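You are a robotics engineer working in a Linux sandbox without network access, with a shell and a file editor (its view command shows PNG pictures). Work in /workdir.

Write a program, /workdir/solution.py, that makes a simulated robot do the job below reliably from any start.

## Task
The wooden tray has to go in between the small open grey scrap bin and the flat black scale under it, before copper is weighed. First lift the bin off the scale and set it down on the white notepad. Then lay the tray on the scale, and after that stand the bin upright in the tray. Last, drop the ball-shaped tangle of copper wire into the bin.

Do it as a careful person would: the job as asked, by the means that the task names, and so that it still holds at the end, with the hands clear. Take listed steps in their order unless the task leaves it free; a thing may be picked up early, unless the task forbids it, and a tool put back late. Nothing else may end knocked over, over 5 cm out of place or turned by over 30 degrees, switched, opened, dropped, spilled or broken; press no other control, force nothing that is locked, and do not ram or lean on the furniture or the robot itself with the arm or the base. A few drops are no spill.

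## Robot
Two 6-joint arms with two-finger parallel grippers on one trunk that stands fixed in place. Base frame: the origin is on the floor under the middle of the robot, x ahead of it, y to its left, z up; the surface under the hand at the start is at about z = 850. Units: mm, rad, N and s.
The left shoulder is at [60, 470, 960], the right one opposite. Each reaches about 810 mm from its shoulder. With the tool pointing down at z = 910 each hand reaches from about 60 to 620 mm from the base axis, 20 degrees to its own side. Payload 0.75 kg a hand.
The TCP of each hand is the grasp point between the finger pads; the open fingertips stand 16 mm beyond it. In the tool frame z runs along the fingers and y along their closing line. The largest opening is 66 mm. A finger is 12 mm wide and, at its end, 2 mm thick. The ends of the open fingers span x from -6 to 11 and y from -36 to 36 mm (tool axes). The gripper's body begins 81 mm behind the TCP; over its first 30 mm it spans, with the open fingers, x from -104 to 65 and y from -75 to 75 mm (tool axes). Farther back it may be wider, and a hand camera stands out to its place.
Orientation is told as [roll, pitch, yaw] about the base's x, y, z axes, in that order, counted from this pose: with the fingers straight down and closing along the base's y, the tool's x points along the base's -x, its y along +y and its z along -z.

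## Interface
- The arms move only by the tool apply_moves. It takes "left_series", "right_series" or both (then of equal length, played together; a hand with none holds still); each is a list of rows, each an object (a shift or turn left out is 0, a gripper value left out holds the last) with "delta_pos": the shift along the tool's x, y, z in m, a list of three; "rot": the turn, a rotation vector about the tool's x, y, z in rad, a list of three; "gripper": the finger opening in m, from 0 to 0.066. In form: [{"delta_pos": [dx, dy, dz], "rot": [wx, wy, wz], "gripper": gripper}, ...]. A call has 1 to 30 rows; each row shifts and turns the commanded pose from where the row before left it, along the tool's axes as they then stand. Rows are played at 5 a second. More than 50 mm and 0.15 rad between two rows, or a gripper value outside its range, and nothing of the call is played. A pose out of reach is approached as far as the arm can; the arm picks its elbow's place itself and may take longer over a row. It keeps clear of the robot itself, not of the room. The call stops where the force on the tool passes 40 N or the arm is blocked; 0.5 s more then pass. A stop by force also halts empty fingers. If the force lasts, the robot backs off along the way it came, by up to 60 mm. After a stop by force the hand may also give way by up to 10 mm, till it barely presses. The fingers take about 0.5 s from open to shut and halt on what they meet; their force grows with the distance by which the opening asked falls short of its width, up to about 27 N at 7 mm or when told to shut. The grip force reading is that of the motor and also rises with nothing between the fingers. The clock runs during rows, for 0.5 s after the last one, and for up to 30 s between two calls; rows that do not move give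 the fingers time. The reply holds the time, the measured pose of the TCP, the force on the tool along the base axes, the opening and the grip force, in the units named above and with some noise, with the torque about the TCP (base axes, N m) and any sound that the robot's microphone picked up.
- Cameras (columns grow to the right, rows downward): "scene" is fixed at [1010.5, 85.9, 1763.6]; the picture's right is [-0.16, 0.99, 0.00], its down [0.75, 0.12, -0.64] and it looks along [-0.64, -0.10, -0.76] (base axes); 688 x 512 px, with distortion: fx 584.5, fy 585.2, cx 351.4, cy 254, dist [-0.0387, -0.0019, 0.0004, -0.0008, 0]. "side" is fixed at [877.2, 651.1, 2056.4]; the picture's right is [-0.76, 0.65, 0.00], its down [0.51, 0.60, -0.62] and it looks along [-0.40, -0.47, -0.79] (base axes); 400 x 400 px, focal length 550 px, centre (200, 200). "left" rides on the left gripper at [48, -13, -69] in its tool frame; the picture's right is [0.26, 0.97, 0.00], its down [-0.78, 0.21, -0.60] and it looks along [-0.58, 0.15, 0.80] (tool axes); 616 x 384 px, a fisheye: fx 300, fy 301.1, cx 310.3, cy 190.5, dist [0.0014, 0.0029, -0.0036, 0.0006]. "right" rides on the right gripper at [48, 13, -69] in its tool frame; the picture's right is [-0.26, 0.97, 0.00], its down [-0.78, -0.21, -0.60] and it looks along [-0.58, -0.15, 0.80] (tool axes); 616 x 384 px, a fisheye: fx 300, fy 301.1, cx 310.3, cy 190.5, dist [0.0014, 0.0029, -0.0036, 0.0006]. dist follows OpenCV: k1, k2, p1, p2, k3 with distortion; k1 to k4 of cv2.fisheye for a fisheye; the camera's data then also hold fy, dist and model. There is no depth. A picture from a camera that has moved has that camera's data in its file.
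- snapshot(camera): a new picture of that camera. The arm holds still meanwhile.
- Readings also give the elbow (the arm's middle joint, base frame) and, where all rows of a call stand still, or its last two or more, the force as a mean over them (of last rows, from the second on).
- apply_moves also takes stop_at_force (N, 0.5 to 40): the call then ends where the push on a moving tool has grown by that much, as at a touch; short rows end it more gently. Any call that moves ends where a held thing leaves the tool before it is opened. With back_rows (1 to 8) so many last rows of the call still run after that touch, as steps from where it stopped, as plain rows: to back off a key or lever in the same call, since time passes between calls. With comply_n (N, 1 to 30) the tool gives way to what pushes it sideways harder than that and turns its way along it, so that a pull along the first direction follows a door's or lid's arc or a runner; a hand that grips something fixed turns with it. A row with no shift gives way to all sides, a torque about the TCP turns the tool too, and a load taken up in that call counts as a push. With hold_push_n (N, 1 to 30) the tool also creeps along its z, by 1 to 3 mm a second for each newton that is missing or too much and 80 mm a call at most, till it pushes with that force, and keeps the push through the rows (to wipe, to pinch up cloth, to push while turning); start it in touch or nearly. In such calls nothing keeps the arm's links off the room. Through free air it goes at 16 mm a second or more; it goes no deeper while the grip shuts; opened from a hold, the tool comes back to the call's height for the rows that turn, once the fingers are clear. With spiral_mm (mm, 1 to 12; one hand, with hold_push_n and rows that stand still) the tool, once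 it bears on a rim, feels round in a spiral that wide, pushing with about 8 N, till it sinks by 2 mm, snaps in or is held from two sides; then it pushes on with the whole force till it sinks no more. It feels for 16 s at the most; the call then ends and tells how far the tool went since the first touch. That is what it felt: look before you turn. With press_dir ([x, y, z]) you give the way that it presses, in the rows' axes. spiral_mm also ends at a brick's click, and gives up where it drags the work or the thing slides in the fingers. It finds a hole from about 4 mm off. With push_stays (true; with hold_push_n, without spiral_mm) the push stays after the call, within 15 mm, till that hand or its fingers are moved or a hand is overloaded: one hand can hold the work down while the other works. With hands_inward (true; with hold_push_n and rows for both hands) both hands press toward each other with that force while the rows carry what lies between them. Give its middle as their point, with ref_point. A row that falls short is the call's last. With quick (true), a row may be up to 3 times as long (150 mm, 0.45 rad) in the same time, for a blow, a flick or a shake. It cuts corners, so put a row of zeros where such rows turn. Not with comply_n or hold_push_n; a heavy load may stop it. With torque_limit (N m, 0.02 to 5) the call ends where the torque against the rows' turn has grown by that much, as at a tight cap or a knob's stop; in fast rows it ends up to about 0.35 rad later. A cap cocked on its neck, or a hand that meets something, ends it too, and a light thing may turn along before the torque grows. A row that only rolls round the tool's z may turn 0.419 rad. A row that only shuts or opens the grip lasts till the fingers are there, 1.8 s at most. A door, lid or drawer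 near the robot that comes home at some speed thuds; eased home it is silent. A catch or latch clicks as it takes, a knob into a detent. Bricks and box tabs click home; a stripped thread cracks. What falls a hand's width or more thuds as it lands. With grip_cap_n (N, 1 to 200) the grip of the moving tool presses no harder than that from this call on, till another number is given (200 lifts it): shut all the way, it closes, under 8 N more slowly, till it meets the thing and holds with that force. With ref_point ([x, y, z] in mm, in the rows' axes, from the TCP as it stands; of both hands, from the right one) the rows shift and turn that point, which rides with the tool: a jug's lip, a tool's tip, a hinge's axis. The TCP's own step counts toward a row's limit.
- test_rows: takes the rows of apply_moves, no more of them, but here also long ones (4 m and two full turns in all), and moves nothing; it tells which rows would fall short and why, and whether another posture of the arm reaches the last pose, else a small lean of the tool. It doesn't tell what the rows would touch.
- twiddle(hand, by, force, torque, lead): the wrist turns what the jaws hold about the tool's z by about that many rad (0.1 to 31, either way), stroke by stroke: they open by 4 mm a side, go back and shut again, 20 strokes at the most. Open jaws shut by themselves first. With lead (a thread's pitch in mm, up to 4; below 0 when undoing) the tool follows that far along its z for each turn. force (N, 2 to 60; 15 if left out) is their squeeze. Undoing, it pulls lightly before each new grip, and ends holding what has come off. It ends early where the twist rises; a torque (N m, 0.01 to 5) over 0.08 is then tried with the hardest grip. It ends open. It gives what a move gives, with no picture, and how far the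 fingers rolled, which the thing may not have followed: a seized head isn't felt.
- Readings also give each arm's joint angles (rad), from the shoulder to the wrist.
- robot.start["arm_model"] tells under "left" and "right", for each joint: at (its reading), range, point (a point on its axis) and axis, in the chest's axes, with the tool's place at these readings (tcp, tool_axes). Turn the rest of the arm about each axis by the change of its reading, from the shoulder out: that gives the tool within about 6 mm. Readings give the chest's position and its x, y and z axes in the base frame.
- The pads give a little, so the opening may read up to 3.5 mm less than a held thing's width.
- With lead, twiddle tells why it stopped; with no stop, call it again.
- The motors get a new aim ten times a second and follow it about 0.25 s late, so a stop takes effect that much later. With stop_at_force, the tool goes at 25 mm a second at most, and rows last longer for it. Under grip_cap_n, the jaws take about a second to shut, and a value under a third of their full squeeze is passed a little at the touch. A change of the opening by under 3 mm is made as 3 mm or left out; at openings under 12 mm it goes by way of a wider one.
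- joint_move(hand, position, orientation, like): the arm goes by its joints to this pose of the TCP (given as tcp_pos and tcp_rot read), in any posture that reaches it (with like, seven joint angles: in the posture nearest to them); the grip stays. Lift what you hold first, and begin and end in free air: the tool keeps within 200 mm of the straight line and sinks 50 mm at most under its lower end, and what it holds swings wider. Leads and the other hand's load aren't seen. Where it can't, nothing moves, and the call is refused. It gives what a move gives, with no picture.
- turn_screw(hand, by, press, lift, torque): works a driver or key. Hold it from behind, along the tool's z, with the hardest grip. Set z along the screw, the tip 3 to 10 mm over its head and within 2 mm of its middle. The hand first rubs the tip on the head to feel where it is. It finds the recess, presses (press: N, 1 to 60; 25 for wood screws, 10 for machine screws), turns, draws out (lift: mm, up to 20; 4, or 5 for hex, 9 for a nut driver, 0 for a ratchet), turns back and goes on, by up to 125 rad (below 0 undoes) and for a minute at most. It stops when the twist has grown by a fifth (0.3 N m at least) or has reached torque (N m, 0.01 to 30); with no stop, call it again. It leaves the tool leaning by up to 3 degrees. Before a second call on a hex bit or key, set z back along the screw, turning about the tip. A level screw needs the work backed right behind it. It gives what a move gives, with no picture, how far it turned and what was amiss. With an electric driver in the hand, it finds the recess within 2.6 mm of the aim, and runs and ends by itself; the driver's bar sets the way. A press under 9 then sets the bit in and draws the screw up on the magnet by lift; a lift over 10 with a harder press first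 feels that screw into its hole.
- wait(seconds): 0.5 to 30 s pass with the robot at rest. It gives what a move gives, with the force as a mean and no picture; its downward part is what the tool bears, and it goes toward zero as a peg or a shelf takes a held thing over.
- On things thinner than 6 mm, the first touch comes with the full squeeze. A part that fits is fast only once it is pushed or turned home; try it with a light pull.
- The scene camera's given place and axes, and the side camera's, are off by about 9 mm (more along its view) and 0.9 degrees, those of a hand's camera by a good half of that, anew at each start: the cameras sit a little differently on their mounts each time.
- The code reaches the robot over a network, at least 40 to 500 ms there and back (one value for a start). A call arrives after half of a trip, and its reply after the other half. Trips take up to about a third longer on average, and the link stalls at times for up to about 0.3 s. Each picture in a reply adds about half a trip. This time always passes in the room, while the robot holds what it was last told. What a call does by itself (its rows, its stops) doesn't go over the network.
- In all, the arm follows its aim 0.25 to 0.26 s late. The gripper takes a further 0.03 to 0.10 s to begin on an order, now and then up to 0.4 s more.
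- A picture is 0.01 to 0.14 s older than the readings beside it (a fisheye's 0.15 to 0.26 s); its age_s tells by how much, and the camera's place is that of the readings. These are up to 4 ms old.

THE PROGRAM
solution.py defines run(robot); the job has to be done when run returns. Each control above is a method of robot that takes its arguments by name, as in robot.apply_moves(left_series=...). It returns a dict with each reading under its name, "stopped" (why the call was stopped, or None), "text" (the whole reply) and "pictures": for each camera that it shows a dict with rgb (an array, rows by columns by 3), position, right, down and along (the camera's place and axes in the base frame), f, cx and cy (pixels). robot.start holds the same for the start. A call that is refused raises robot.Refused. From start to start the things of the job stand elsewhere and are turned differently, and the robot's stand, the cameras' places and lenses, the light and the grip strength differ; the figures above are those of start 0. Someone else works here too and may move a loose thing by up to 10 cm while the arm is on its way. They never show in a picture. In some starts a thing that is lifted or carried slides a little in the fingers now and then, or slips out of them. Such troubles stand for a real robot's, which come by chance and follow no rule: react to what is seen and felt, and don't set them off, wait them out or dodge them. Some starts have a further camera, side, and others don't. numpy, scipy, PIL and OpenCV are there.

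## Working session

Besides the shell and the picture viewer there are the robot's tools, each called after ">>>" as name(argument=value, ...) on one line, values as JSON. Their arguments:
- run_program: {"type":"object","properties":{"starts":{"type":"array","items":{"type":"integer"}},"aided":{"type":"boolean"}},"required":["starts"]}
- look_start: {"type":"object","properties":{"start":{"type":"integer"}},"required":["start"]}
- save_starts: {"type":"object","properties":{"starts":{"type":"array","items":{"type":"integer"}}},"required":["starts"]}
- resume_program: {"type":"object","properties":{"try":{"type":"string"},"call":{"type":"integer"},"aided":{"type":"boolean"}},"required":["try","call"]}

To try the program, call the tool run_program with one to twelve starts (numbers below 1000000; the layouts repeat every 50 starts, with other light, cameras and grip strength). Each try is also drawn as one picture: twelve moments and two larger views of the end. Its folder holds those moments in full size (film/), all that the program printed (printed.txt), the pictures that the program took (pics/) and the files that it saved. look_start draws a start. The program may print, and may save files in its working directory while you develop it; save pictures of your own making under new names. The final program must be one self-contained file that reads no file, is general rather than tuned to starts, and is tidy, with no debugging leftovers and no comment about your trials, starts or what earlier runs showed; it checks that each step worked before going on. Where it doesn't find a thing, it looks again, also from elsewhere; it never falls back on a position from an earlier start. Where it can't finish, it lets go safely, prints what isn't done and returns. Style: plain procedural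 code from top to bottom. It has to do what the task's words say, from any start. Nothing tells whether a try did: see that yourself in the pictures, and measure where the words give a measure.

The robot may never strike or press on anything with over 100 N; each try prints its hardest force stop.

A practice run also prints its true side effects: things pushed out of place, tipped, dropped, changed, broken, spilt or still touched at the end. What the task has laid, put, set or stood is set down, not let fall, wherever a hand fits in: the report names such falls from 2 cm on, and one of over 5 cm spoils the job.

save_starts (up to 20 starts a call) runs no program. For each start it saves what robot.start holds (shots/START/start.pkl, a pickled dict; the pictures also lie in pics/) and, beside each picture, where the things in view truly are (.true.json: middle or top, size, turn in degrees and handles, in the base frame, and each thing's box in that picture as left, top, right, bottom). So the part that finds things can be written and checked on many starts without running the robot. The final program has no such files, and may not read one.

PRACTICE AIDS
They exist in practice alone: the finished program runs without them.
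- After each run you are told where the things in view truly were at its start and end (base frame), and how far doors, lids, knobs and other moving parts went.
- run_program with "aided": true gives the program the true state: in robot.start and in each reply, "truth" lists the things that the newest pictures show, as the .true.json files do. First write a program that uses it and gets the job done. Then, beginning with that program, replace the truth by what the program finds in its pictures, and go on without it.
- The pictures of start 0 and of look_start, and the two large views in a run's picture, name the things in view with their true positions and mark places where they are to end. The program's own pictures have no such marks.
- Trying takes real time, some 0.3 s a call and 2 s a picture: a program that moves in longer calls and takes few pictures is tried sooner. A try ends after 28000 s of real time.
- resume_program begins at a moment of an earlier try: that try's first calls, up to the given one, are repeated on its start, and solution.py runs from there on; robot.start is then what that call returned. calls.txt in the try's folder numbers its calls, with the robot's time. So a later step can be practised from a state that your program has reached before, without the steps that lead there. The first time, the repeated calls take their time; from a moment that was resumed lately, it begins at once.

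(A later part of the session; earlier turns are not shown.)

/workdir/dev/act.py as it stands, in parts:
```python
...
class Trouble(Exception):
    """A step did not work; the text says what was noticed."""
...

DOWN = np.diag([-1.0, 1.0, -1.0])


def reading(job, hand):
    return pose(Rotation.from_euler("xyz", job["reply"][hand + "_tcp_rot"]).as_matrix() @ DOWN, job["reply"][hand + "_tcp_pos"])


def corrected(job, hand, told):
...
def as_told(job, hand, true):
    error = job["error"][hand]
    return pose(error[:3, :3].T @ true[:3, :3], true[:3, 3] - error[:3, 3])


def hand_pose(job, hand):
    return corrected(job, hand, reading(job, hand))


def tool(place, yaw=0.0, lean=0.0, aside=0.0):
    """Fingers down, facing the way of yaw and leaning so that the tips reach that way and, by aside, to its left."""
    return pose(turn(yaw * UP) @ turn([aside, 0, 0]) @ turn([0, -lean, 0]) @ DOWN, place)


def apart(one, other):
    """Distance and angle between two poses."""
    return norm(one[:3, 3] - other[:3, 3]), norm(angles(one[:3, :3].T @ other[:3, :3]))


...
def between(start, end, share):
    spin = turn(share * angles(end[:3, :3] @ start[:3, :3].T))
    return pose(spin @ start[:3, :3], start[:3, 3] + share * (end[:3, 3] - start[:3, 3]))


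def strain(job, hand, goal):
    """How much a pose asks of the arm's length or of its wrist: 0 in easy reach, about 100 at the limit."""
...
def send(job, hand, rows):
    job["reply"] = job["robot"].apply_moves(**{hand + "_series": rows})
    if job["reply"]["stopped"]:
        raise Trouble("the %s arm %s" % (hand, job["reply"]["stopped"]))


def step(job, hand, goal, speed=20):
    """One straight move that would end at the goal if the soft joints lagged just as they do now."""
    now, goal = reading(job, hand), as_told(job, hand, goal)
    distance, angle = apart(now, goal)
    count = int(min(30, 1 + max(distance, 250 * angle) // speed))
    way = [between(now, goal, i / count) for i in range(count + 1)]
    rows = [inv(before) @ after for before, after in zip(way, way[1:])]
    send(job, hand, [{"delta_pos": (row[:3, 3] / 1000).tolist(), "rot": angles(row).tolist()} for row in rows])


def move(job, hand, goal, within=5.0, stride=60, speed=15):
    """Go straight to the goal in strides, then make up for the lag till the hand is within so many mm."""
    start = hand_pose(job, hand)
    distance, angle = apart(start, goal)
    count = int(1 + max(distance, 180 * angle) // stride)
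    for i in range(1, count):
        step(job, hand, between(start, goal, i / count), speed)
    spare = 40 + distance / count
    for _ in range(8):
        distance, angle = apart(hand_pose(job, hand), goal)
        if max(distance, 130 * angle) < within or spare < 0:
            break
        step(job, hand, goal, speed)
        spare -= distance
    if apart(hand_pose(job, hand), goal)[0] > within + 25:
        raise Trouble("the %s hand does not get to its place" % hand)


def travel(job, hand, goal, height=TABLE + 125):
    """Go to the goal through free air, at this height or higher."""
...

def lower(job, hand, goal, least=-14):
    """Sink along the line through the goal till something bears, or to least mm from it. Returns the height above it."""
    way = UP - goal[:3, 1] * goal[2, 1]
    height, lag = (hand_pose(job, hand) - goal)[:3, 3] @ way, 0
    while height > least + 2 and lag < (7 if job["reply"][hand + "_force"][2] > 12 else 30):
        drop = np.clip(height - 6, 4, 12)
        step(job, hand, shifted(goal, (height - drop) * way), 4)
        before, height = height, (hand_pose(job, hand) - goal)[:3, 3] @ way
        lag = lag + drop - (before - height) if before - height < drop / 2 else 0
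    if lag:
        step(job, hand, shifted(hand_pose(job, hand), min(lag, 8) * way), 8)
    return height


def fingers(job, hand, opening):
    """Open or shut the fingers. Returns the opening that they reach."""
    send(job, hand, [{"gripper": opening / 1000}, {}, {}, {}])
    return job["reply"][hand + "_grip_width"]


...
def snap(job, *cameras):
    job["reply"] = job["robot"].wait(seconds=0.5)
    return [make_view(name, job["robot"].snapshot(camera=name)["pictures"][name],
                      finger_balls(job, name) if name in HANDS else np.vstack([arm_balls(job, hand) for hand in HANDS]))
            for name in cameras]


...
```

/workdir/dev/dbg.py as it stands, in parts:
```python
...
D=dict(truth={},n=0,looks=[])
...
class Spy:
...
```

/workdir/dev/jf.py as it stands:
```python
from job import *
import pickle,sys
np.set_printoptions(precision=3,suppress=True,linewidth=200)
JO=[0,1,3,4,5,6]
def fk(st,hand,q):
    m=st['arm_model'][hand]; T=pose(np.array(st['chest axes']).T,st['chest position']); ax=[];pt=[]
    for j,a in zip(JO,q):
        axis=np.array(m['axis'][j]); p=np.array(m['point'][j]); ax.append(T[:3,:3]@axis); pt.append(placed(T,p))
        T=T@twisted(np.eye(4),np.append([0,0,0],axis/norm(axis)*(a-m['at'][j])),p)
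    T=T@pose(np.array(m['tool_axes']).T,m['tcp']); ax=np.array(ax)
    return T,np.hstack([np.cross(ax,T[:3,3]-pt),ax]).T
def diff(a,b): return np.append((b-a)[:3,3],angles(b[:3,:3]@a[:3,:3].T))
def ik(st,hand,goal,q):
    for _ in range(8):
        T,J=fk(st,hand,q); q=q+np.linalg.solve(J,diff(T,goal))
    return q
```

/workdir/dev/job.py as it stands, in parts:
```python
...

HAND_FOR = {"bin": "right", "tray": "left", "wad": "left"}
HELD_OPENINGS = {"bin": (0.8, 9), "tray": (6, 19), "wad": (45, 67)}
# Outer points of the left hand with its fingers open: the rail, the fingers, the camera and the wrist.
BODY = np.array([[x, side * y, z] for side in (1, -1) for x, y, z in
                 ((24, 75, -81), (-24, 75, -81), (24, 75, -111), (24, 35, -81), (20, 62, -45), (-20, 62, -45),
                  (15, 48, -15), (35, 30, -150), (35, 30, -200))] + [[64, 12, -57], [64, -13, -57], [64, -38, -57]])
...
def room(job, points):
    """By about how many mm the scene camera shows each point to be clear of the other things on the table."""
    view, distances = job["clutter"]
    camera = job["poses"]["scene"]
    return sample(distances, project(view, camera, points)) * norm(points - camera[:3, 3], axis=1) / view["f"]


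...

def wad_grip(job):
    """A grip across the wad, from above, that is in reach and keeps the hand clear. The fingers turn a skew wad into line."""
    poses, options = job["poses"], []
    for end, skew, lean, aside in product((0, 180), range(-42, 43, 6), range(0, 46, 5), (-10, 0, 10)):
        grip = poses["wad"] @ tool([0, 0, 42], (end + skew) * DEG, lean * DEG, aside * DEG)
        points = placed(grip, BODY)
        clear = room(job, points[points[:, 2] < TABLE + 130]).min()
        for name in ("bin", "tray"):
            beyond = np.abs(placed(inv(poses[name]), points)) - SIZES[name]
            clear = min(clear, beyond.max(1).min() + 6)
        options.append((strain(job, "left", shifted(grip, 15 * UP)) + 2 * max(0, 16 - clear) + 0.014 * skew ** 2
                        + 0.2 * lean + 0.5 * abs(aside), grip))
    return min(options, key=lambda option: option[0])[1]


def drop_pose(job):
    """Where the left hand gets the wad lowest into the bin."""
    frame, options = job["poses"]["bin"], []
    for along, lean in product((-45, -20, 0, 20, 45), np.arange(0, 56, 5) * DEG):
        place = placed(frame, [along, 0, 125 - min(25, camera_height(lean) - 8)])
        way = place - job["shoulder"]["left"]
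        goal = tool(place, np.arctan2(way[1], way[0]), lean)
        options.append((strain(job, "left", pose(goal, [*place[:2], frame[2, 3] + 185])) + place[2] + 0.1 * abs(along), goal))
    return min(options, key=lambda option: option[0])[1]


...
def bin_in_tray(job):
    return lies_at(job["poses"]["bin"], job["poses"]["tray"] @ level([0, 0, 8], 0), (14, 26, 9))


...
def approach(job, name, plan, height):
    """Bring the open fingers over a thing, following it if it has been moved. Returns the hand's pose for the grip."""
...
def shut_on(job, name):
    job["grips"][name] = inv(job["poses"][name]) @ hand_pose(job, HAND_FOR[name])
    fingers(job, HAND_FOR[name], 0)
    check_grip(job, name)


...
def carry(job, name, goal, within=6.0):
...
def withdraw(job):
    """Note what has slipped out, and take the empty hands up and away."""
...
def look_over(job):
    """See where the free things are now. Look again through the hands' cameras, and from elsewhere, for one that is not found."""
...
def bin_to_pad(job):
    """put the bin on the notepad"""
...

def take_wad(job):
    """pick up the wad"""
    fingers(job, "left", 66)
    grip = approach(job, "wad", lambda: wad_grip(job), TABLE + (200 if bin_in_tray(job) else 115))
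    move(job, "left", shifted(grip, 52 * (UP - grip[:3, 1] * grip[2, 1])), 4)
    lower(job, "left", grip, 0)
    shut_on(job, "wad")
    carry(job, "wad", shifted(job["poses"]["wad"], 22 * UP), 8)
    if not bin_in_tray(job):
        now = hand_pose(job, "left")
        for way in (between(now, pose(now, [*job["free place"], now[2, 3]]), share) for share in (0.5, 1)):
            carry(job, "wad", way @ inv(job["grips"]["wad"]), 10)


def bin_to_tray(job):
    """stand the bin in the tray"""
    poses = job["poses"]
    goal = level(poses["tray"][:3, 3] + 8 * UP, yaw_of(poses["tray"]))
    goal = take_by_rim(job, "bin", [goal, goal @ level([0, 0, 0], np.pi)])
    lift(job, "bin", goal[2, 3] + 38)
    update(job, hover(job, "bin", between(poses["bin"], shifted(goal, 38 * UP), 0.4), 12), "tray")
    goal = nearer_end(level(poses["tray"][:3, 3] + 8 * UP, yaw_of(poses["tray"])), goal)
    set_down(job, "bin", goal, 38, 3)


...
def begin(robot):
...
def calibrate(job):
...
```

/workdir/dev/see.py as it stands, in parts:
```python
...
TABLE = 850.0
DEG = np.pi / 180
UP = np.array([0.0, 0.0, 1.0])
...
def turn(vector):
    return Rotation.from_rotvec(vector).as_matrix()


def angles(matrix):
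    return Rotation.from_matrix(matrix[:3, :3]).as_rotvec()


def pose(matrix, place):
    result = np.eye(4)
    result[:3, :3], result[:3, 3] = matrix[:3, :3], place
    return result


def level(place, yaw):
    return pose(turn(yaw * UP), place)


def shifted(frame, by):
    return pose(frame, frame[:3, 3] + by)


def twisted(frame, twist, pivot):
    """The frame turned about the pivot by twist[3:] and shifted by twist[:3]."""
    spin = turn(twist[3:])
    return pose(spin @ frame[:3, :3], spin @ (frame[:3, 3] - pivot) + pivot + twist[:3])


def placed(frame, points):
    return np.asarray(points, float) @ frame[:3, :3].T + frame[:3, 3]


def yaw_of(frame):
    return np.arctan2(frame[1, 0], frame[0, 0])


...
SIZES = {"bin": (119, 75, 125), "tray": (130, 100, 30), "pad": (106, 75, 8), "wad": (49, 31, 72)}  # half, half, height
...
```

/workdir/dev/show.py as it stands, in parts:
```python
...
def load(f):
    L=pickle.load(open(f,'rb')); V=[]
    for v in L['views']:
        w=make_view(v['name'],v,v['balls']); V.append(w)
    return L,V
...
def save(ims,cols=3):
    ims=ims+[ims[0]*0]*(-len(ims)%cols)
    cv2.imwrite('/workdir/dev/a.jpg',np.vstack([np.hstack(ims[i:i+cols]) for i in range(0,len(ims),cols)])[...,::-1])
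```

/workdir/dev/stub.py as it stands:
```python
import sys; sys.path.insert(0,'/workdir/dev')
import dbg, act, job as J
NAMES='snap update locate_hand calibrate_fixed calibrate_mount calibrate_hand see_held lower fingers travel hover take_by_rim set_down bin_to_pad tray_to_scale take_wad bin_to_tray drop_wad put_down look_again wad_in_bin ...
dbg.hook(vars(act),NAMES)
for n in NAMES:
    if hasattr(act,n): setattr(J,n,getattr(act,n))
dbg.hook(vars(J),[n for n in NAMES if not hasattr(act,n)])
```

View /workdir/dev/a.jpg

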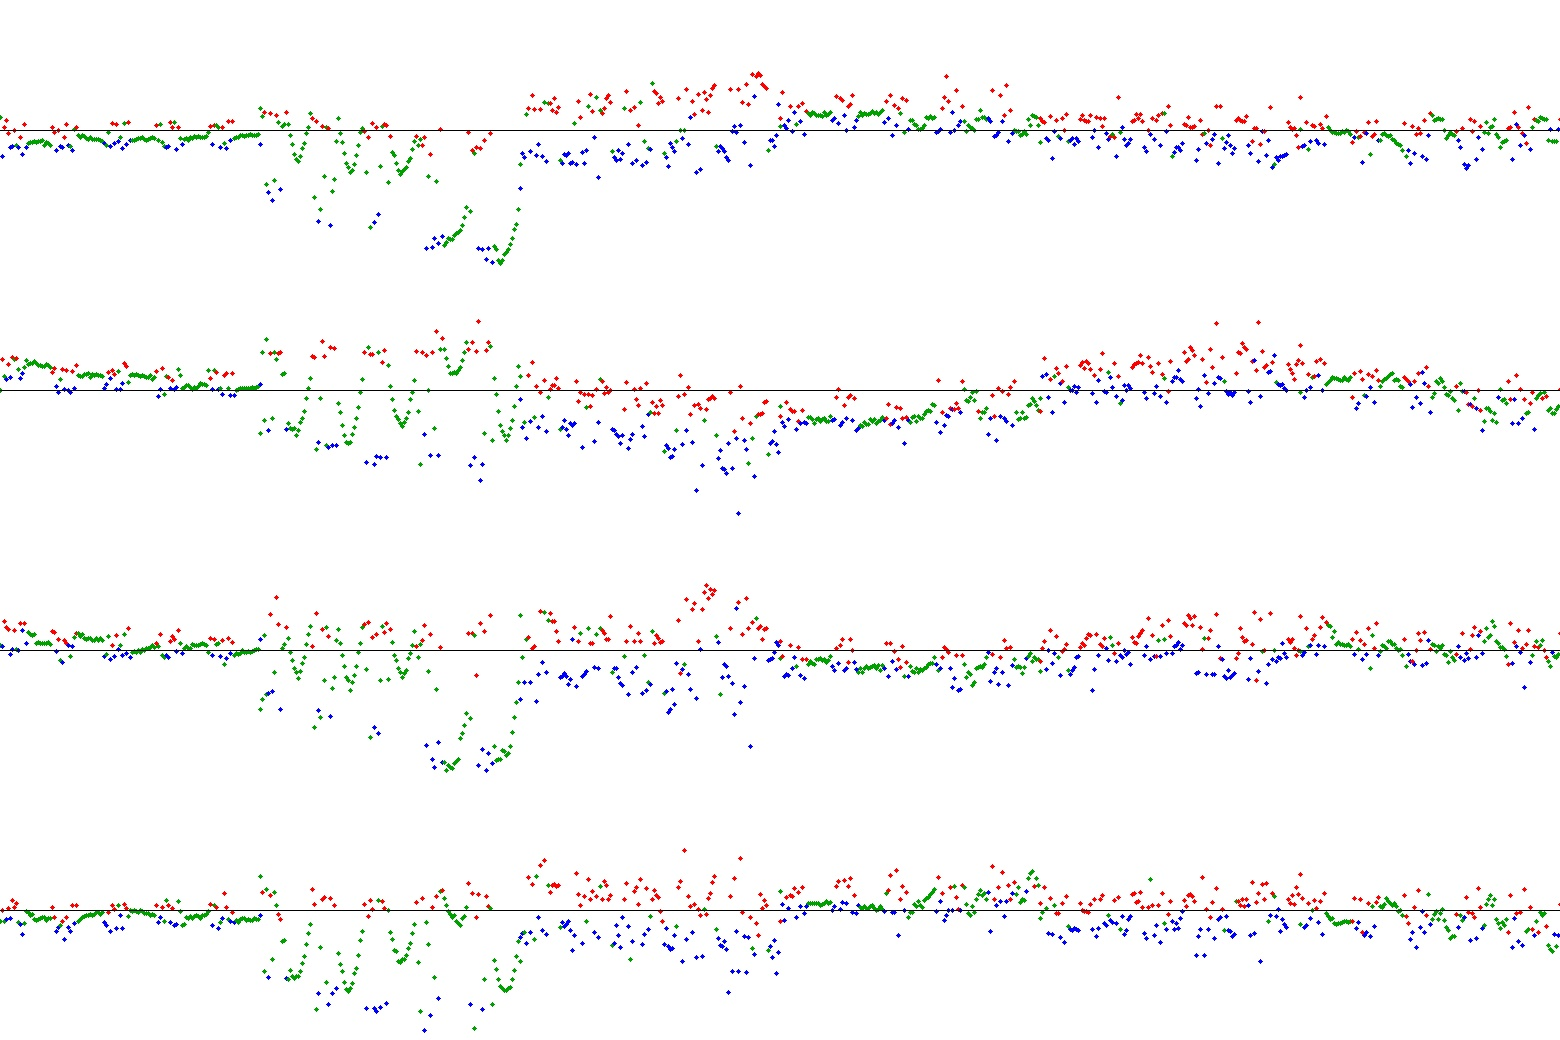

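```bash
cd /workdir/dev; cat > jf3.py <<'E'
from jf import *
img=np.full((4*260,6*260,3),255,np.uint8); row=0
for s in (37,2):
    st,rec=pickle.load(open(f'/workdir/runs/017_start{s}/rec.pkl','rb'))
    for hand in HANDS:
        Q=[];LAG=[];TAU=[];R=[]
        for h,aim,r in rec:
            if h!=hand: continue
            T=reading({'reply':r},h); q=np.array(r[h+'_joint angles'])[JO]
            q=ik(st,h,T,q); qa=ik(st,h,aim,q); _,J=fk(st,h,q); F=np.array(r[h+'_force'])/1000
            Q.append(q);LAG.append(qa-q);TAU.append(J.T@np.append(F,np.cross(-200*T[:3,2],F))); R.append(norm(T[:2,3]-100*T[:2,2]-[60,470 if h=='left' else -470]))
        Q,LAG,TAU,R=map(np.array,(Q,LAG,TAU,R)); print(s,hand)
        dq=np.diff(Q,axis=0,prepend=Q[:1])
        for j in range(3):
            k=np.polyfit(TAU[:,j],LAG[:,j],1); res=LAG[:,j]-np.polyval(k,TAU[:,j])
            up,dn=dq[:,j]>0.004,dq[:,j]<-0.004
            print('  j',j,'lag/tau mrad/Nm %.1f off %.1f res %.1f'%(k[0]*1e3,k[1]*1e3,res.std()*1e3),'| by station', ' '.join('R%.0f %.0f/%.0f t%.1f/%.1f;'%(np.median(R[m]),np.median(LAG[m&up,j])*1e3,np.median(LAG[m&dn,j])*1e3,np.median(TAU[m&up,j]),np.median(TAU[m&dn,j])) for m in [np.arange(len(Q))//26==k for k in range(5)]))
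            for i in range(len(Q)):
                col=(0,0,255) if up[i] else (255,0,0) if dn[i] else (0,160,0)
                cv2.circle(img,(int(j*260+130+TAU[i,j]*30),int(row*260+100-LAG[i,j]*2500)),2,col,-1)
                cv2.circle(img,(int((3+j)*260+2*i),int(row*260+130+TAU[i,j]*30)),2,col,-1)
        row+=1
cv2.imwrite('a.jpg',img)
E
python3 jf3.py 2>/dev/null
```

```text
37 left
  j 0 lag/tau mrad/Nm -4.1 off -2.8 res 2.7 | by station R331 1/-7 t-0.3/0.3; R435 -0/-7 t-0.2/0.3; R500 3/-5 t-0.5/0.6; R564 2/-7 t-0.3/0.8; R611 2/-6 t-0.3/0.6;
  j 1 lag/tau mrad/Nm -7.7 off -13.5 res 6.8 | by station R331 6/-24 t-1.4/2.3; R435 2/-36 t-1.9/3.4; R500 1/-37 t-1.6/3.5; R564 -3/-45 t-2.1/3.8; R611 -5/-48 t-2.0/3.7;
  j 2 lag/tau mrad/Nm -4.5 off 3.0 res 5.4 | by station R331 9/-10 t-2.2/2.8; R435 11/-10 t-2.1/2.6; R500 11/-8 t-2.0/2.5; R564 13/-8 t-1.8/2.8; R611 18/-2 t-1.6/1.9;
37 right
  j 0 lag/tau mrad/Nm -6.1 off 4.9 res 3.0 | by station R334 12/5 t-0.4/0.3; R436 8/0 t-0.5/0.5; R500 8/2 t-0.2/0.5; R554 7/0 t-0.3/0.3; R606 7/-2 t-0.4/0.3;
  j 1 lag/tau mrad/Nm -7.0 off 1.9 res 4.3 | by station R334 15/-15 t-1.2/2.7; R436 15/-22 t-1.8/3.3; R500 14/-27 t-1.9/3.5; R554 15/-26 t-1.9/3.8; R606 17/-30 t-2.0/4.2;
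  j 2 lag/tau mrad/Nm -4.7 off -10.9 res 6.8 | by station R334 2/-15 t-1.8/2.3; R436 -1/-18 t-1.7/2.2; R500 -5/-23 t-1.7/2.1; R554 -3/-28 t-1.8/2.1; R606 -10/-22 t-1.3/1.7;
2 left
  j 0 lag/tau mrad/Nm -4.8 off 2.2 res 3.0 | by station R331 10/1 t-0.2/0.4; R435 5/-1 t-0.3/0.5; R498 6/-2 t-0.5/0.4; R564 5/-2 t-0.5/0.5; R610 4/-3 t-0.1/0.1;
  j 1 lag/tau mrad/Nm -7.9 off -7.0 res 7.0 | by station R331 12/-18 t-1.5/2.5; R435 8/-25 t-1.8/3.5; R498 9/-32 t-2.0/3.4; R564 4/-38 t-1.7/3.6; R610 7/-44 t-2.1/4.2;
  j 2 lag/tau mrad/Nm -4.6 off 0.6 res 8.0 | by station R331 8/-11 t-2.1/2.7; R435 6/-9 t-1.9/2.4; R498 3/-16 t-2.1/2.3; R564 20/-7 t-1.8/2.5; R610 9/-4 t-1.5/2.0;
2 right
  j 0 lag/tau mrad/Nm -4.4 off -2.7 res 2.4 | by station R336 1/-5 t-0.4/0.4; R438 -1/-8 t-0.4/0.4; R501 1/-6 t-0.4/0.1; R557 1/-5 t-0.2/0.5; R608 1/-5 t-0.6/0.2;
  j 1 lag/tau mrad/Nm -7.1 off -10.0 res 5.1 | by station R336 2/-27 t-1.3/2.7; R438 4/-33 t-1.9/3.0; R501 1/-39 t-1.8/3.2; R557 5/-42 t-1.6/3.9; R608 5/-44 t-2.3/4.1;
  j 2 lag/tau mrad/Nm -4.3 off -2.1 res 6.6 | by station R336 10/-7 t-2.1/2.7; R438 6/-11 t-2.1/2.7; R501 6/-13 t-2.0/2.6; R557 5/-14 t-2.0/2.4; R608 2/-18 t-1.5/2.3;
```

View /workdir/dev/a.jpg

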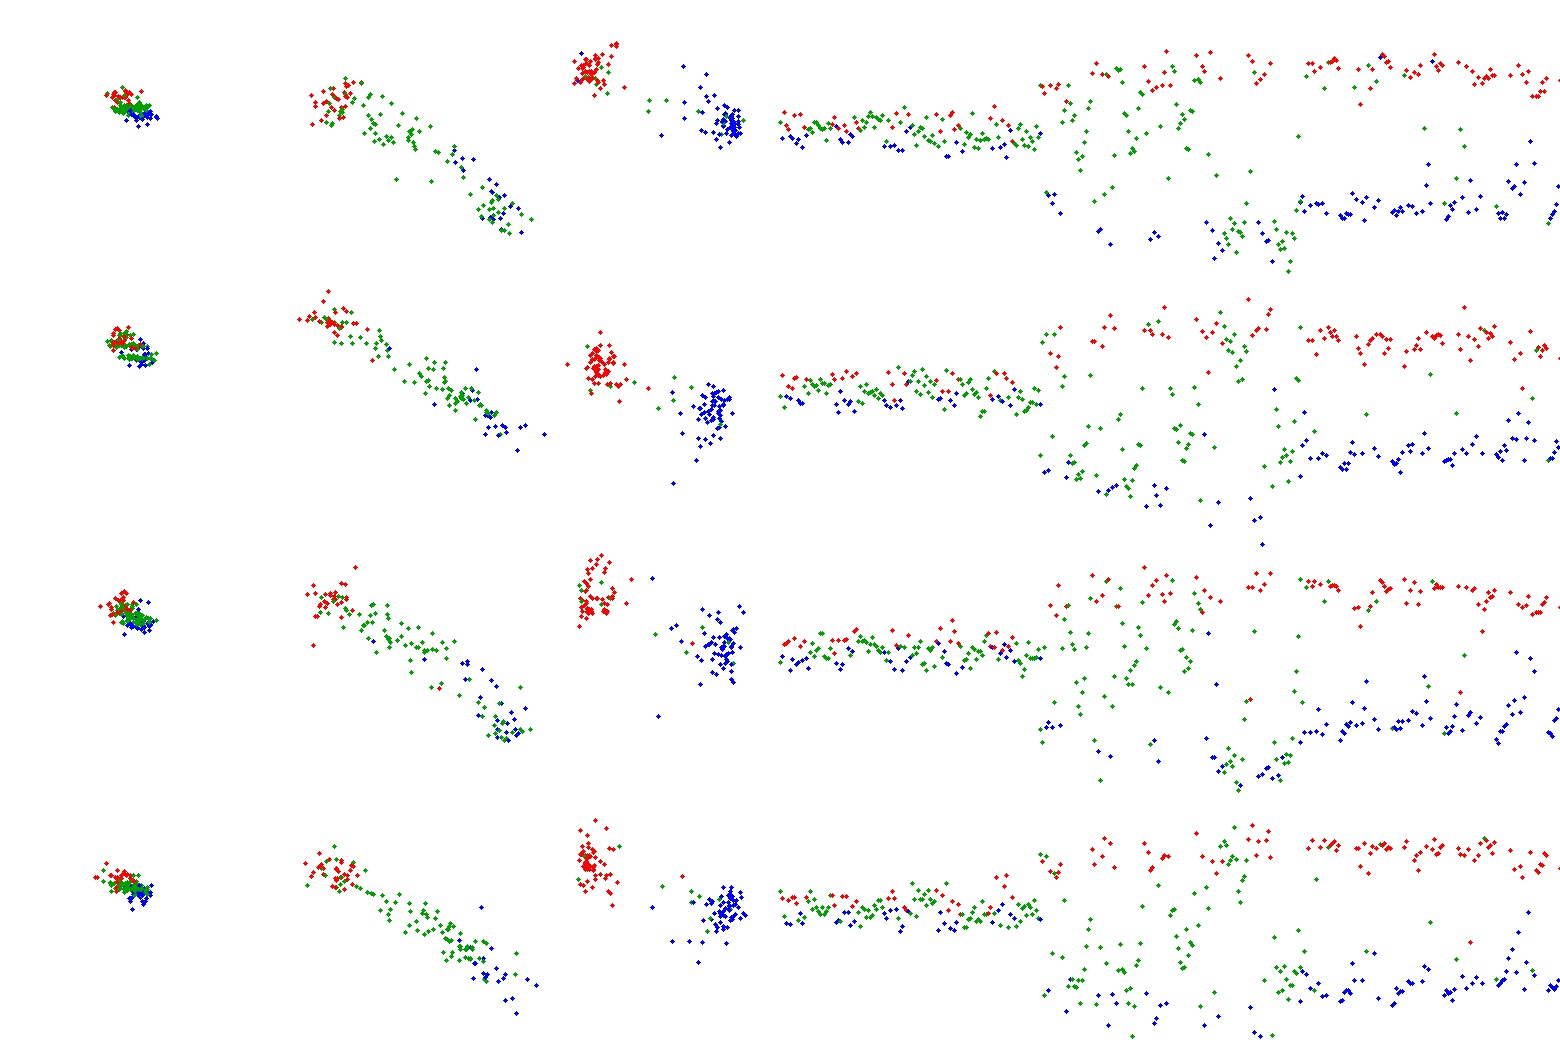

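```bash
cd /workdir/dev; cat > jf4.py <<'E'
from job import *
import re,sys,collections
def rows(f):
    for l in open(f):
        m=re.match(r'  #(\d+) t(\S+) (\w) n(\d+) \[(.*?)\] \[(.*?)\] cmd \[(.*?)\] miss \[(.*?)\] g(\S+)/(\S+) F\[(.*?)\]',l)
        if not m: yield l.strip(); continue
        v=lambda i:np.array(m[i].split(),float)
        T=pose(Rotation.from_euler('xyz',v(6),degrees=True).as_matrix()@DOWN,v(5)); S=np.array([60,470 if m[3]=='l' else -470,960.])
        W=T[:3,3]-200*T[:3,2]-S; a=np.cross(UP,W); a/=norm(a); L=norm(W)
        E=turn(-a*np.arccos((L*L+306**2-300**2)/(2*L*306)))@W/L*306
        qs=-np.arctan2(E[2],E@np.cross(a,UP)); qf=-np.arctan2((W-E)[2],(W-E)@np.cross(a,UP))
        yield dict(n=int(m[1]),h=m[3],T=T,ts=a@np.cross(W,v(11))/1000,te=a@np.cross(W-E,v(11))/1000,qs=qs,qe=qf-qs,g=float(m[9]),gf=float(m[10]),cmd=v(7),miss=v(8),R=norm((T[:3,3]-S)[:2]),F=v(11))
if __name__=='__main__':
  for f in sys.argv[1:]:
    last={}; A=collections.defaultdict(list); low=None
    for r in rows(f+'/dbg.txt'):
        if isinstance(r,str):
            if r.startswith('> lower'): low=r+': '
            if r.startswith('< lower'): print(low,r[:14]); low=None
            continue
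        if low: low+='%.0f/%.1f '%(r['T'][2,3],r['ts'])
        p=last.get(r['h']); last[r['h']]=r
        if p is None: continue
        ld='none' if r['gf']<5 else 'bin' if r['g']<6 else 'tray' if r['g']<20 else 'wad'
        for k,t in(('qs','ts'),('qe','te')):
            if abs(r[k]-p[k])>0.012: A[(t,ld,'pos' if r[k]>p[k] else 'neg')].append((r[t],r['R']))
    print(f,' '.join('%s %s %s %.1f±%.1f(%d R%.0f);'%(*k,np.median(np.array(v)[:,0]),np.array(v)[:,0].std(),len(v),np.median(np.array(v)[:,1])) for k,v in sorted(A.items())))
E
python3 jf4.py ../runs/016_start0 ../runs/016_start16 ../runs/016_start33
```

```text
> lower right [466.4 -75.1 984.2] 0: 1030/-1.4 1011/0.1 998/0.4 990/-0.3 984/-0.2 983/-1.0 983/-0.6  < lower 1.6087
> lower right [ 330.8 -348.6  978.7]: 998/2.3 991/-0.1 984/-1.1 979/-1.2 975/-0.6 974/-2.5 974/-4.5 974/-0.3  < lower -1.771
> lower left [301.6 276.7 874.7] -14: 918/-1.6 906/-1.6 893/-1.6 882/-1.6 876/-1.6 873/-2.5 872/-4.8 872/-7.3 873/-1.2  < lower 2.2334
> lower left [343.5 358.7 875.1] -14: 914/-1.5 901/-1.7 889/-1.6 877/-1.6 874/-1.9 873/-4.7 872/-7.5 872/-8.6 873/-3.2  < lower 2.3923
> lower left [378.9  -6.5 894.8]: 905/-1.2 895/-1.0 892/-0.5 890/-2.2 890/-3.8 889/-5.3 889/-6.4 889/-8.1 889/-3.5  < lower -0.432
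> lower left [654.  117.5 892. ] 0: 944/1.3 936/0.5 933/-1.8 925/-3.4 915/-3.6 911/-6.2 906/-4.9 887/-6.4  < lower -1.145
> lower left [397.8 276.6 890.8]: 900/-0.1 896/-0.5 891/-0.9 890/-2.7 889/-3.6 889/-3.7 889/-3.8 889/-1.0  < lower 1.4299
> lower left [391.5 -41.9 892.4] -14: 930/-2.3 919/-3.0 907/-2.7 895/-2.6 892/-2.5 890/-3.5 890/-4.2 890/-4.6 890/-3.6 890/-6.3 890/-7.6 890/-4.6  < lower 2.2607
> lower left [377.9  -3.5 900.2]: 911/-1.5 903/-1.0 897/-0.7 895/-2.2 895/-4.0 895/-4.6 895/0.2  < lower -0.782
> lower left [404.  273.2 893.7] 0: 932/-2.4 920/-1.9 908/-1.8 896/-1.8 893/-2.0  < lower 1.5086
> lower right [ 383.4 -209.5  967. ] 0: 1007/-2.0 995/-1.7 983/-2.0 972/-2.3 969/-1.9 963/-2.7  < lower -2.052
> lower right [398.2 -26.9 981.4]: 1007/-1.1 996/-1.3 986/-1.5 982/-2.1 981/-2.7 981/-3.2 980/-3.7 981/-4.6 981/-5.5 981/-3.1  < lower 0.9659
> lower left [ 471.3   40.3 1004.6] 0: 1052/-0.8 1037/0.3 1027/-0.8 1019/-2.0 1008/-1.0 1003/-1.2  < lower 0.7731
../runs/016_start0 te bin neg 3.3±0.2(9 R518); te bin pos -0.9±0.7(16 R427); te none neg 2.2±0.5(34 R368); te none pos -1.9±0.7(57 R374); te tray neg 3.3±0.5(19 R425); te tray pos -0.9±0.3(6 R577); te wad neg 2.4±0.7(9 R454); te wad pos -1.7±0.8(13 R595); ts bin neg 4.5±1.6(10 R397); ts bin pos -0.7±0.3(6 R511); ts none neg 2.6±0.9(41 R357); ts none pos -1.7±0.9(47 R372); ts tray neg 3.7±1.3(6 R306); ts tray pos -0.9±0.6(11 R453); ts wad neg 3.1±0.6(11 R462); ts wad pos -1.3±0.4(4 R491);
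> lower right [463.2 -31.5 984.4] 0: 1008/3.6 995/4.0 989/3.8 987/3.1 987/2.6 984/2.2  < lower 1.9481
> lower right [ 349.2 -279.1  972.8]: 999/1.4 993/-1.4 983/-1.2 976/-1.8 972/-1.3 971/-2.5 971/-3.3 971/-3.9 971/-0.0  < lower 0.0314
> lower left [344.5 299.7 874.7] -14: 918/-1.7 907/-1.8 895/-1.8 883/-1.9 878/-1.8 874/-1.6 874/-4.5 874/-6.1 874/-1.2  < lower 1.4046
> lower left [425.6  38.5 894.8]: 907/-0.8 897/-0.6 894/-0.7 892/-2.6 892/-4.2 892/-4.7 892/-5.1 892/-5.9 892/-2.6  < lower -0.440
> lower left [705.3 158.3 892. ] 0: 933/1.2 930/-1.9 925/-2.9 915/-3.7 912/-5.8 910/-6.6 910/-4.5  < lower 21.522
> lower right [ 366.8 -132.2  975.4] 0: 1013/-2.0 1002/-1.8 992/-2.3 979/-1.8 976/-2.4 972/-2.1  < lower 0.9283
> lower right [ 449.2   -4.7 1000.7]: 1023/5.9 1013/5.6 1009/3.6 1006/3.2 1005/3.3 1002/1.5 1002/-0.0 1004/-0.4 1000/-0.6 998/-1.4 997/-2.0 997/-2.7 997/-2.8 997/-2.2 997/-3.6 997/-5.2 996/-7.1 997/-4.9  < lower 0.6225
> lower left [ 519.3   84.  1006.5] 0: 1052/-1.7 1034/-0.1 1020/-0.5 1012/-0.9 1010/-0.9 1009/-1.9 1004/-2.1 999/-2.3  < lower -3.750
../runs/016_start16 te bin neg 3.1±1.3(10 R563); te bin pos -0.9±0.3(13 R434); te none neg 1.9±0.6(19 R549); te none pos -1.4±0.6(32 R371); te tray neg 3.1±0.3(11 R411); te tray pos -0.9±0.0(1 R561); te wad neg 2.3±0.6(7 R526); te wad pos -1.4±0.2(13 R587); ts bin neg 4.7±0.9(11 R448); ts bin pos -1.0±0.5(7 R533); ts none neg 3.7±1.0(24 R466); ts none pos -1.9±1.0(22 R366); ts tray neg 4.2±0.0(2 R323); ts tray pos -0.7±0.3(10 R450); ts wad neg 3.7±0.7(12 R506); ts wad pos -1.3±0.1(3 R526);
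> lower right [465.3 -79.9 984.7] 0: 1022/1.0 1001/3.4 994/3.0 993/2.2 992/2.0 991/0.4 991/-0.0 990/-1.0 989/-1.7 992/-1.4  < lower 0.8910
> lower right [ 492.4 -318.6  978.6]: 1007/-0.9 995/-0.9 989/-1.1 984/-1.3 980/-1.6 978/-3.0 978/-4.4 978/-4.4 978/-1.5  < lower -3.819
> lower left [296.9 258.6 872.7] -14: 908/-1.7 897/-1.7 885/-1.8 876/-4.0 875/-7.9 875/-9.4 876/-2.8  < lower 9.2691
> lower left [369.2  -2.1 902.9]: 911/-1.2 902/-0.7 898/-0.6 894/-0.9 893/-4.3 893/-5.0 893/-5.8 893/-6.3 893/-7.2 893/-9.0 893/-5.4  < lower -2.962
> lower left [623.5 133.  892. ] 0: 923/-1.9 913/-2.8 902/-2.8 890/-2.8 886/-2.6 886/-4.1 885/-5.2 885/-3.0  < lower 1.7414
> lower right [ 348.3 -310.6  977.8] 0: 1019/-1.6 1011/-1.7 999/-1.9 988/-1.8 980/-1.9 976/-1.6  < lower 0.8821
> lower right [395.6  -2.5 989.1]: 1014/5.5 1012/3.2 1006/2.0 1003/-1.5 997/-2.4 996/-1.9 995/-3.1 995/-3.4 995/-5.2 995/-2.5  < lower 7.8336
> lower right [394.4  -2.7 987.9]: 1010/0.1 1001/-0.1 995/-1.4 995/-2.2 995/-2.3 995/-2.5 995/-4.0 995/-5.0 995/-8.0 995/-4.5  < lower 9.2074
> lower left [ 470.2   38.7 1009. ] 0: 1050/-2.2 1035/-0.6 1025/-1.4 1013/-1.6 1007/-1.8 1003/-1.5 998/-1.2  < lower -2.024
../runs/016_start33 te bin neg 3.4±0.4(18 R455); te bin pos -1.1±0.8(13 R542); te none neg 2.1±0.5(19 R552); te none pos -1.7±0.8(35 R325); te tray neg 3.1±0.2(10 R442); te tray pos -0.7±0.0(1 R566); te wad neg 2.5±0.2(5 R492); te wad pos -1.6±0.3(14 R598); ts bin neg 5.2±0.8(7 R523); ts bin pos -0.8±0.4(13 R455); ts none neg 3.0±1.2(26 R382); ts none pos -1.8±0.7(23 R329); ts tray neg 4.0±0.0(1 R317); ts tray pos -0.5±0.3(10 R472); ts wad neg 3.4±0.7(11 R498); ts wad pos -1.1±0.1(2 R545);
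```

```bash
cd /workdir/dev; cp act.py act_v1.py; cp job.py job_v1.py; python3 - <<'E'
s=open('act.py').read()
old=s[s.index('def step('):s.index('def move(')]
new='''def play(job, hand, way):
    """Shift the command as from the first of these poses through the others."""
    rows = [inv(before) @ after for before, after in zip(way, way[1:])]
    send(job, hand, [{"delta_pos": (row[:3, 3] / 1000).tolist(), "rot": angles(row).tolist()} for row in rows])


def joints(job, hand):
    """The common axis of shoulder and elbow, their places, their levers on the hand (m) and the torques that they feel (N m)."""
    now, pivots = reading(job, hand), np.array([job["shoulder"][hand], job["reply"][hand + "_elbow"]])
    arms = placed(now, WRIST) - pivots
    axis = np.cross(UP, arms[0]) / norm(arms[0, :2])
    return axis, pivots, norm((now[:3, 3] - pivots)[:, :2], axis=1) / 1000, np.cross(axis, arms) @ job["reply"][hand + "_force"] / 1000


def pressure(job, hand):
    """With how many N a sinking hand presses on what is under it."""
    _, _, levers, torques = joints(job, hand)
    return (SINKING[0] - torques[0]) / levers[0]


def step(job, hand, goal, speed=20):
    """One straight move toward the goal. It begins by taking up the play that friction leaves in shoulder and elbow."""
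    now, goal = reading(job, hand), as_told(job, hand, goal)
    distance, angle = apart(now, goal)
    count = int(min(29, 1 + max(distance, 250 * angle) // speed))
    way = [between(now, goal, i / count) for i in range(count + 1)]
    axis, pivots, levers, torques = joints(job, hand)
    turns = np.linalg.lstsq(np.cross(axis, placed(now, WRIST) - pivots).T, placed(goal - now, WRIST), rcond=None)[0]
    load = sum(WEIGHTS[name] for name in job["grips"] if HAND_FOR[name] == hand)
    limits = load * levers + np.where(turns > 0, SINKING, [1.3 + 3.8 * levers[0], 2.1])
    spare = SOFTNESS * (np.sign(turns) * (torques - limits) - 0.4)
    for pivot, extra in zip(pivots[::-1], (np.sign(turns) * np.clip(spare, 0, np.minimum(12 * np.abs(turns), [0.045, 0.02])))[::-1]):
        way = [twisted(frame, np.append([0, 0, 0], extra * axis), pivot) for frame in way]
    play(job, hand, [now] + way)


'''
s=s.replace(old,new)
s=s.replace('''DOWN = np.diag([-1.0, 1.0, -1.0])
''','''DOWN = np.diag([-1.0, 1.0, -1.0])
WRIST = np.array([0.0, 0.0, -200.0])  # in the tool's frame
SOFTNESS = np.array([0.0073, 0.0042])  # of shoulder and elbow, rad per N m
SINKING = np.array([-1.8, -1.7])  # their friction on the way down, N m
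HAND_FOR = {"bin": "right", "tray": "left", "wad": "left"}
WEIGHTS = {"bin": 2.2, "tray": 2.4, "wad": 1.0}  # N, as the joints feel them
''')
open('act.py','w').write(s)
s=open('job.py').read()
s=s.replace('HAND_FOR = {"bin": "right", "tray": "left", "wad": "left"}\n','')
open('job.py','w').write(s)
E
cd ..; cat > solution.py <<'E'
import sys; sys.path.insert(0,'/workdir/dev')
from job import *
import act_v1, pickle
np.set_printoptions(precision=1,suppress=True,linewidth=200)
def run(robot):
    job=begin(robot); rng=np.random.default_rng(1); hand='left'; sg=1
    for d,az,L,z in((330,-20,0,1080),(540,-25,25,1080),(680,-30,50,1070)):
        base=tool([60+d*np.cos(az*DEG),sg*(470+d*np.sin(az*DEG)),z],sg*(az+10)*DEG,L*DEG)
        travel(job,hand,base)
        for f in (act_v1.step,step):
            M=[]
            for i in range(16):
                k=1 if i<8 else 0.3
                g=twisted(base,k*np.append(rng.normal(size=3)*[10,12,14],rng.normal(size=3)*3*DEG),base[:3,3])
                f(job,hand,g,10); M.append((hand_pose(job,hand)-g)[:3,3])
            M=np.array(M); print(d,f.__module__,'rms',M[:8].std(0),M[8:].std(0),'z',M[:,2])
E
```

```text
(no output)
```

>>> run_program(starts=[37], aided=true)

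```text
start 37: the program ran to its end; ended at 130 s after 102 calls; force stops 0; side effects: none; picture: runs/018_start37/film.png
truly, at the start (base frame, mm): parts bin middle [510.0, -60.0, 931.0], turned 90.0 degrees; notepad middle [434.0, -301.0, 854.0], turned -7.0 degrees; wooden tray middle [449.0, 236.0, 865.0], turned -85.0 degrees; kitchen scale pan top [508.0, -60.0, 868.0], turned -90.0 degrees; wooden tray top [449.0, 236.0, 858.0], turned -85.0 degrees; tangled copper wad middle [653.0, 86.0, 886.0], turned 174.0 degrees; parts bin top [510.0, -60.0, 873.0], turned 90.0 degrees; kettle base plug middle [321.0, 800.0, 990.0], turned 90.0 degrees; kitchen scale middle [490.0, -60.0, 859.0], turned -90.0 degrees; copper wire hank middle [520.0, 680.0, 855.0], turned 69.0 degrees
truly, at the end (base frame, mm): parts bin middle [510.0, -60.0, 931.0], turned 90.0 degrees; notepad middle [434.0, -301.0, 854.0], turned -7.0 degrees; wooden tray middle [449.0, 236.0, 865.0], turned -85.0 degrees; kitchen scale pan top [508.0, -60.0, 868.0], turned -90.0 degrees; wooden tray top [449.0, 236.0, 858.0], turned -85.0 degrees; tangled copper wad middle [653.0, 86.0, 886.0], turned 174.0 degrees; parts bin top [510.0, -60.0, 873.0], turned 90.0 degrees; copper wire hank middle [672.0, 240.0, 858.0], turned 42.0 degrees; green scrap carton middle [724.0, 304.0, 915.0], turned 51.0 degrees; copper wire hank middle [723.0, 284.0, 858.0], turned 51.0 degrees; small red pliers middle [830.0, 247.0, 855.0], turned -124.0 degrees; small red pliers handle middle [847.0, 244.0, 855.0], turned to 0.0 degrees (shut 0.0, open 32.0); copper wire hank middle [751.0, 347.0, 858.0], turned 60.0 degrees; kitchen scale middle [490.0, -60.0, 859.0], turned -90.0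 degrees; spliced lead middle [650.0, -120.0, 853.0], turned 102.0 degrees; blue wire offcut middle [913.0, 170.0, 855.0], turned -34.0 degrees
truly, parts that move: small red pliers handle turns from 0 (shut) to 32 (open) degrees: 0 at the start, 0 to 0 on the way, 0 at the end
330 act_v1 rms [4.7 1.2 3.5] [1.8 1.4 3.9] z [-5.4 -4.3  0.8  3.5 -3.5  4.2 -4.1 -0.8 -1.   0.5  4.   3.4 -4.5 -5.7  2.8  5.8]
330 act rms [1.2 1.2 1. ] [0.7 1.3 1. ] z [-1.1 -1.4  0.1  0.2  1.7 -0.2 -0.2  1.1 -2.4  1.1 -0.4  0.5 -1.3 -0.1 -0.2  0.4]
540 act_v1 rms [ 3.4  2.4 14. ] [2.8 1.  6.6] z [  0.7 -16.6   1.9  14.    7.7 -21.9  -5.7  22.7  -1.9  -7.8 -11.1   3.9   7.4   9.   -1.1  -4. ]
540 act rms [1.2 2.5 0.9] [1.2 1.9 2.5] z [ 0.1  1.6 -0.3  2.3  1.1  0.9  2.3  0.5 -3.2 -0.5  4.4  3.  -1.1 -1.7 -2.1  0.5]
680 act_v1 rms [ 2.6  4.6 14.8] [ 2.7  1.6 15.1] z [  1.1  -9.6 -12.7   2.   20.7 -24.6  19.2   9.6 -31.4   4.8  14.3  15.7  -5.9  -1.4 -15.5 -15. ]
680 act rms [1.2 3.  3.5] [1.2 2.8 1.9] z [ 7.6 -0.6  1.3 -0.6  1.3 -4.4  5.6  2.1 -0.4  1.7 -0.6  1.4  1.5 -4.3  1.1 -1.1]
```

```bash
cd /workdir/dev; python3 - <<'E'
s=open('act.py').read()
old=s[s.index('def tool('):s.index('def apart(')]
s=s.replace(old,'''def tool(place, yaw=0.0, lean=0.0):
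    """Fingers down, facing the way of yaw and leaning so that the tips reach that way."""
    return pose(turn(yaw * UP) @ turn([0, -lean, 0]) @ DOWN, place)


''')
old=s[s.index('def lower('):s.index('def fingers(')]
s=s.replace(old,'''def lower(job, hand, goal, least=-14, most=3.5):
    """Sink toward the goal till something bears most N, or to least mm over it. Returns the height over it."""
    height, lag = (hand_pose(job, hand) - goal)[2, 3], 0
    while height > least + 2 and lag < (1 if pressure(job, hand) > most else 30):
        drop = np.clip(height - 4, 4, 12)
        step(job, hand, shifted(goal, (height - drop) * UP), 4)
        before, height = height, (hand_pose(job, hand) - goal)[2, 3]
        lag = lag + drop - (before - height) if before - height < drop / 2 else 0
    relief = 1000 * SOFTNESS[0] * pressure(job, hand) * joints(job, hand)[2][0] ** 2
    if relief > 2:
        play(job, hand, [reading(job, hand), shifted(reading(job, hand), min(relief, 20) * UP)])
    return height


''')
open('act.py','w').write(s)
s=open('job.py').read()
old=s[s.index('def wad_grip('):s.index('def drop_pose(')]
s=s.replace(old,'''def bearing(job, frame):
    """The direction from the left shoulder to a thing."""
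    way = frame[:3, 3] - job["shoulder"]["left"]
    return np.arctan2(way[1], way[0])


def awkwardness(job, poses, frame):
    """How hard a low pose is for the left hand, by its reach and by how near it comes to what stands about."""
    points = placed(frame, BODY)
    clear = room(job, points[points[:, 2] < TABLE + 130]).min()
    for name in ("bin", "tray"):
        clear = min(clear, (np.abs(placed(inv(poses[name]), points)) - SIZES[name]).max(1).min() + 6)
    return strain(job, "left", shifted(frame, 15 * UP)) + 2 * max(0, 20 - clear)


def wad_grip(job, poses, skews=range(-42, 43, 6)):
    """The least awkward grip across the wad, with its cost first. The sinking fingers turn a skew wad into line."""
    options = []
    for end, skew, lean in product((0, 180), skews, (0, 10, 20, 25, 30, 35, 40, 45, 50, 55)):
        grip = poses["wad"] @ tool([0, 0, 44], (end + skew) * DEG, lean * DEG)
        grip = shifted(grip, np.cross(UP, grip[:3, 1]) * lean * max(0, 36 - abs(skew)) / 180)
        options.append((awkwardness(job, poses, grip) + 0.012 * skew ** 2 + 0.15 * lean, grip))
    return min(options, key=lambda option: option[0])


def wad_stroke(job):
    """Poses of the shut fingers that push one end of the wad round till it points at the arm: two to come in, then the push."""
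    poses, options = job["poses"], []
    ahead = bearing(job, poses["wad"])
    for way, aside, lean in product((1, -1), (10, 20, 30), range(20, 56, 5)):
        angle = (way * (ahead - yaw_of(poses["wad"]))) % np.pi
        stroke = []
        for share, off in ((0, 18), (0, 9), (0, 0), (0.25, 0), (0.5, 0), (0.75, 0), (1, 0)):
            frame = level(poses["wad"][:3, 3], ahead - way * (angle - share * np.clip(angle - 10 * DEG, 0, 65 * DEG)))
            tip = tool(placed(frame, [33, -way * (25 + off), 33]), ahead + way * aside * DEG, lean * DEG)
            stroke.append(tip @ level([-4, 0, -16], 0))
        options.append((max(awkwardness(job, poses, stroke[i]) for i in (0, -1)) + 25 * angle + 0.15 * lean + 0.3 * abs(aside - 20), stroke))
    return min(options, key=lambda option: option[0])[1]


''')
old=s[s.index('def take_wad('):s.index('def bin_to_tray(')]
s=s.replace(old,'''def turn_wad(job):
    """turn the wad so that the fingers fit round it"""
    fingers(job, "left", 66)
    approach(job, "wad", lambda: wad_stroke(job)[0], TABLE + (200 if bin_in_tray(job) else 115))
    stroke = wad_stroke(job)
    fingers(job, "left", 0)
    move(job, "left", shifted(stroke[0], 50 * UP), 4)
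    if lower(job, "left", stroke[0], 0) > 8:
        raise Trouble("the fingers do not get down beside the wad")
    for frame in stroke[1:]:
        step(job, "left", frame, 4)
    away = (stroke[-1] - job["poses"]["wad"])[:3, 3] * [1, 1, 0]
    move(job, "left", shifted(stroke[-1], 10 * away / norm(away) + 10 * UP), 5)
    move(job, "left", shifted(hand_pose(job, "left"), 45 * UP), 8)


def take_wad(job):
    """pick up the wad"""
    fingers(job, "left", 66)
    grip = approach(job, "wad", lambda: wad_grip(job, job["poses"])[1], TABLE + (200 if bin_in_tray(job) else 115))
    move(job, "left", shifted(grip, 50 * UP), 3)
    if lower(job, "left", grip, 0, 9) > 14:
        raise Trouble("the fingers do not get down round the wad")
    shut_on(job, "wad")
    carry(job, "wad", shifted(job["poses"]["wad"], 22 * UP), 8)


''')
open('job.py','w').write(s)
s=open('stub.py').read().replace("take_wad","take_wad turn_wad"); open('stub.py','w').write(s)
E
cd ..; cat > solution.py <<'E'
import sys; sys.path.insert(0,'/workdir/dev')
from stub import *
from job import *
def T(): 
    t=dbg.D['truth']['wad']; return f"{t['centre']} y{t['yaw']} t{t['tilt']}"
def run(robot):
    job=begin(dbg.Spy(robot))
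    withdraw(job); calibrate(job); look_over(job); bin_to_pad(job); withdraw(job); look_over(job)
    dbg.save(job); print('saved',dbg.D['n'],T(),wad_grip(job,job['poses'])[0])
    turn_wad(job); withdraw(job); look_over(job); print(T(),wad_grip(job,job['poses'])[0])
    take_wad(job); snap(job,'scene'); print(T(),job['reply']['left_grip_width'])
E
```

```text
(no output)
```

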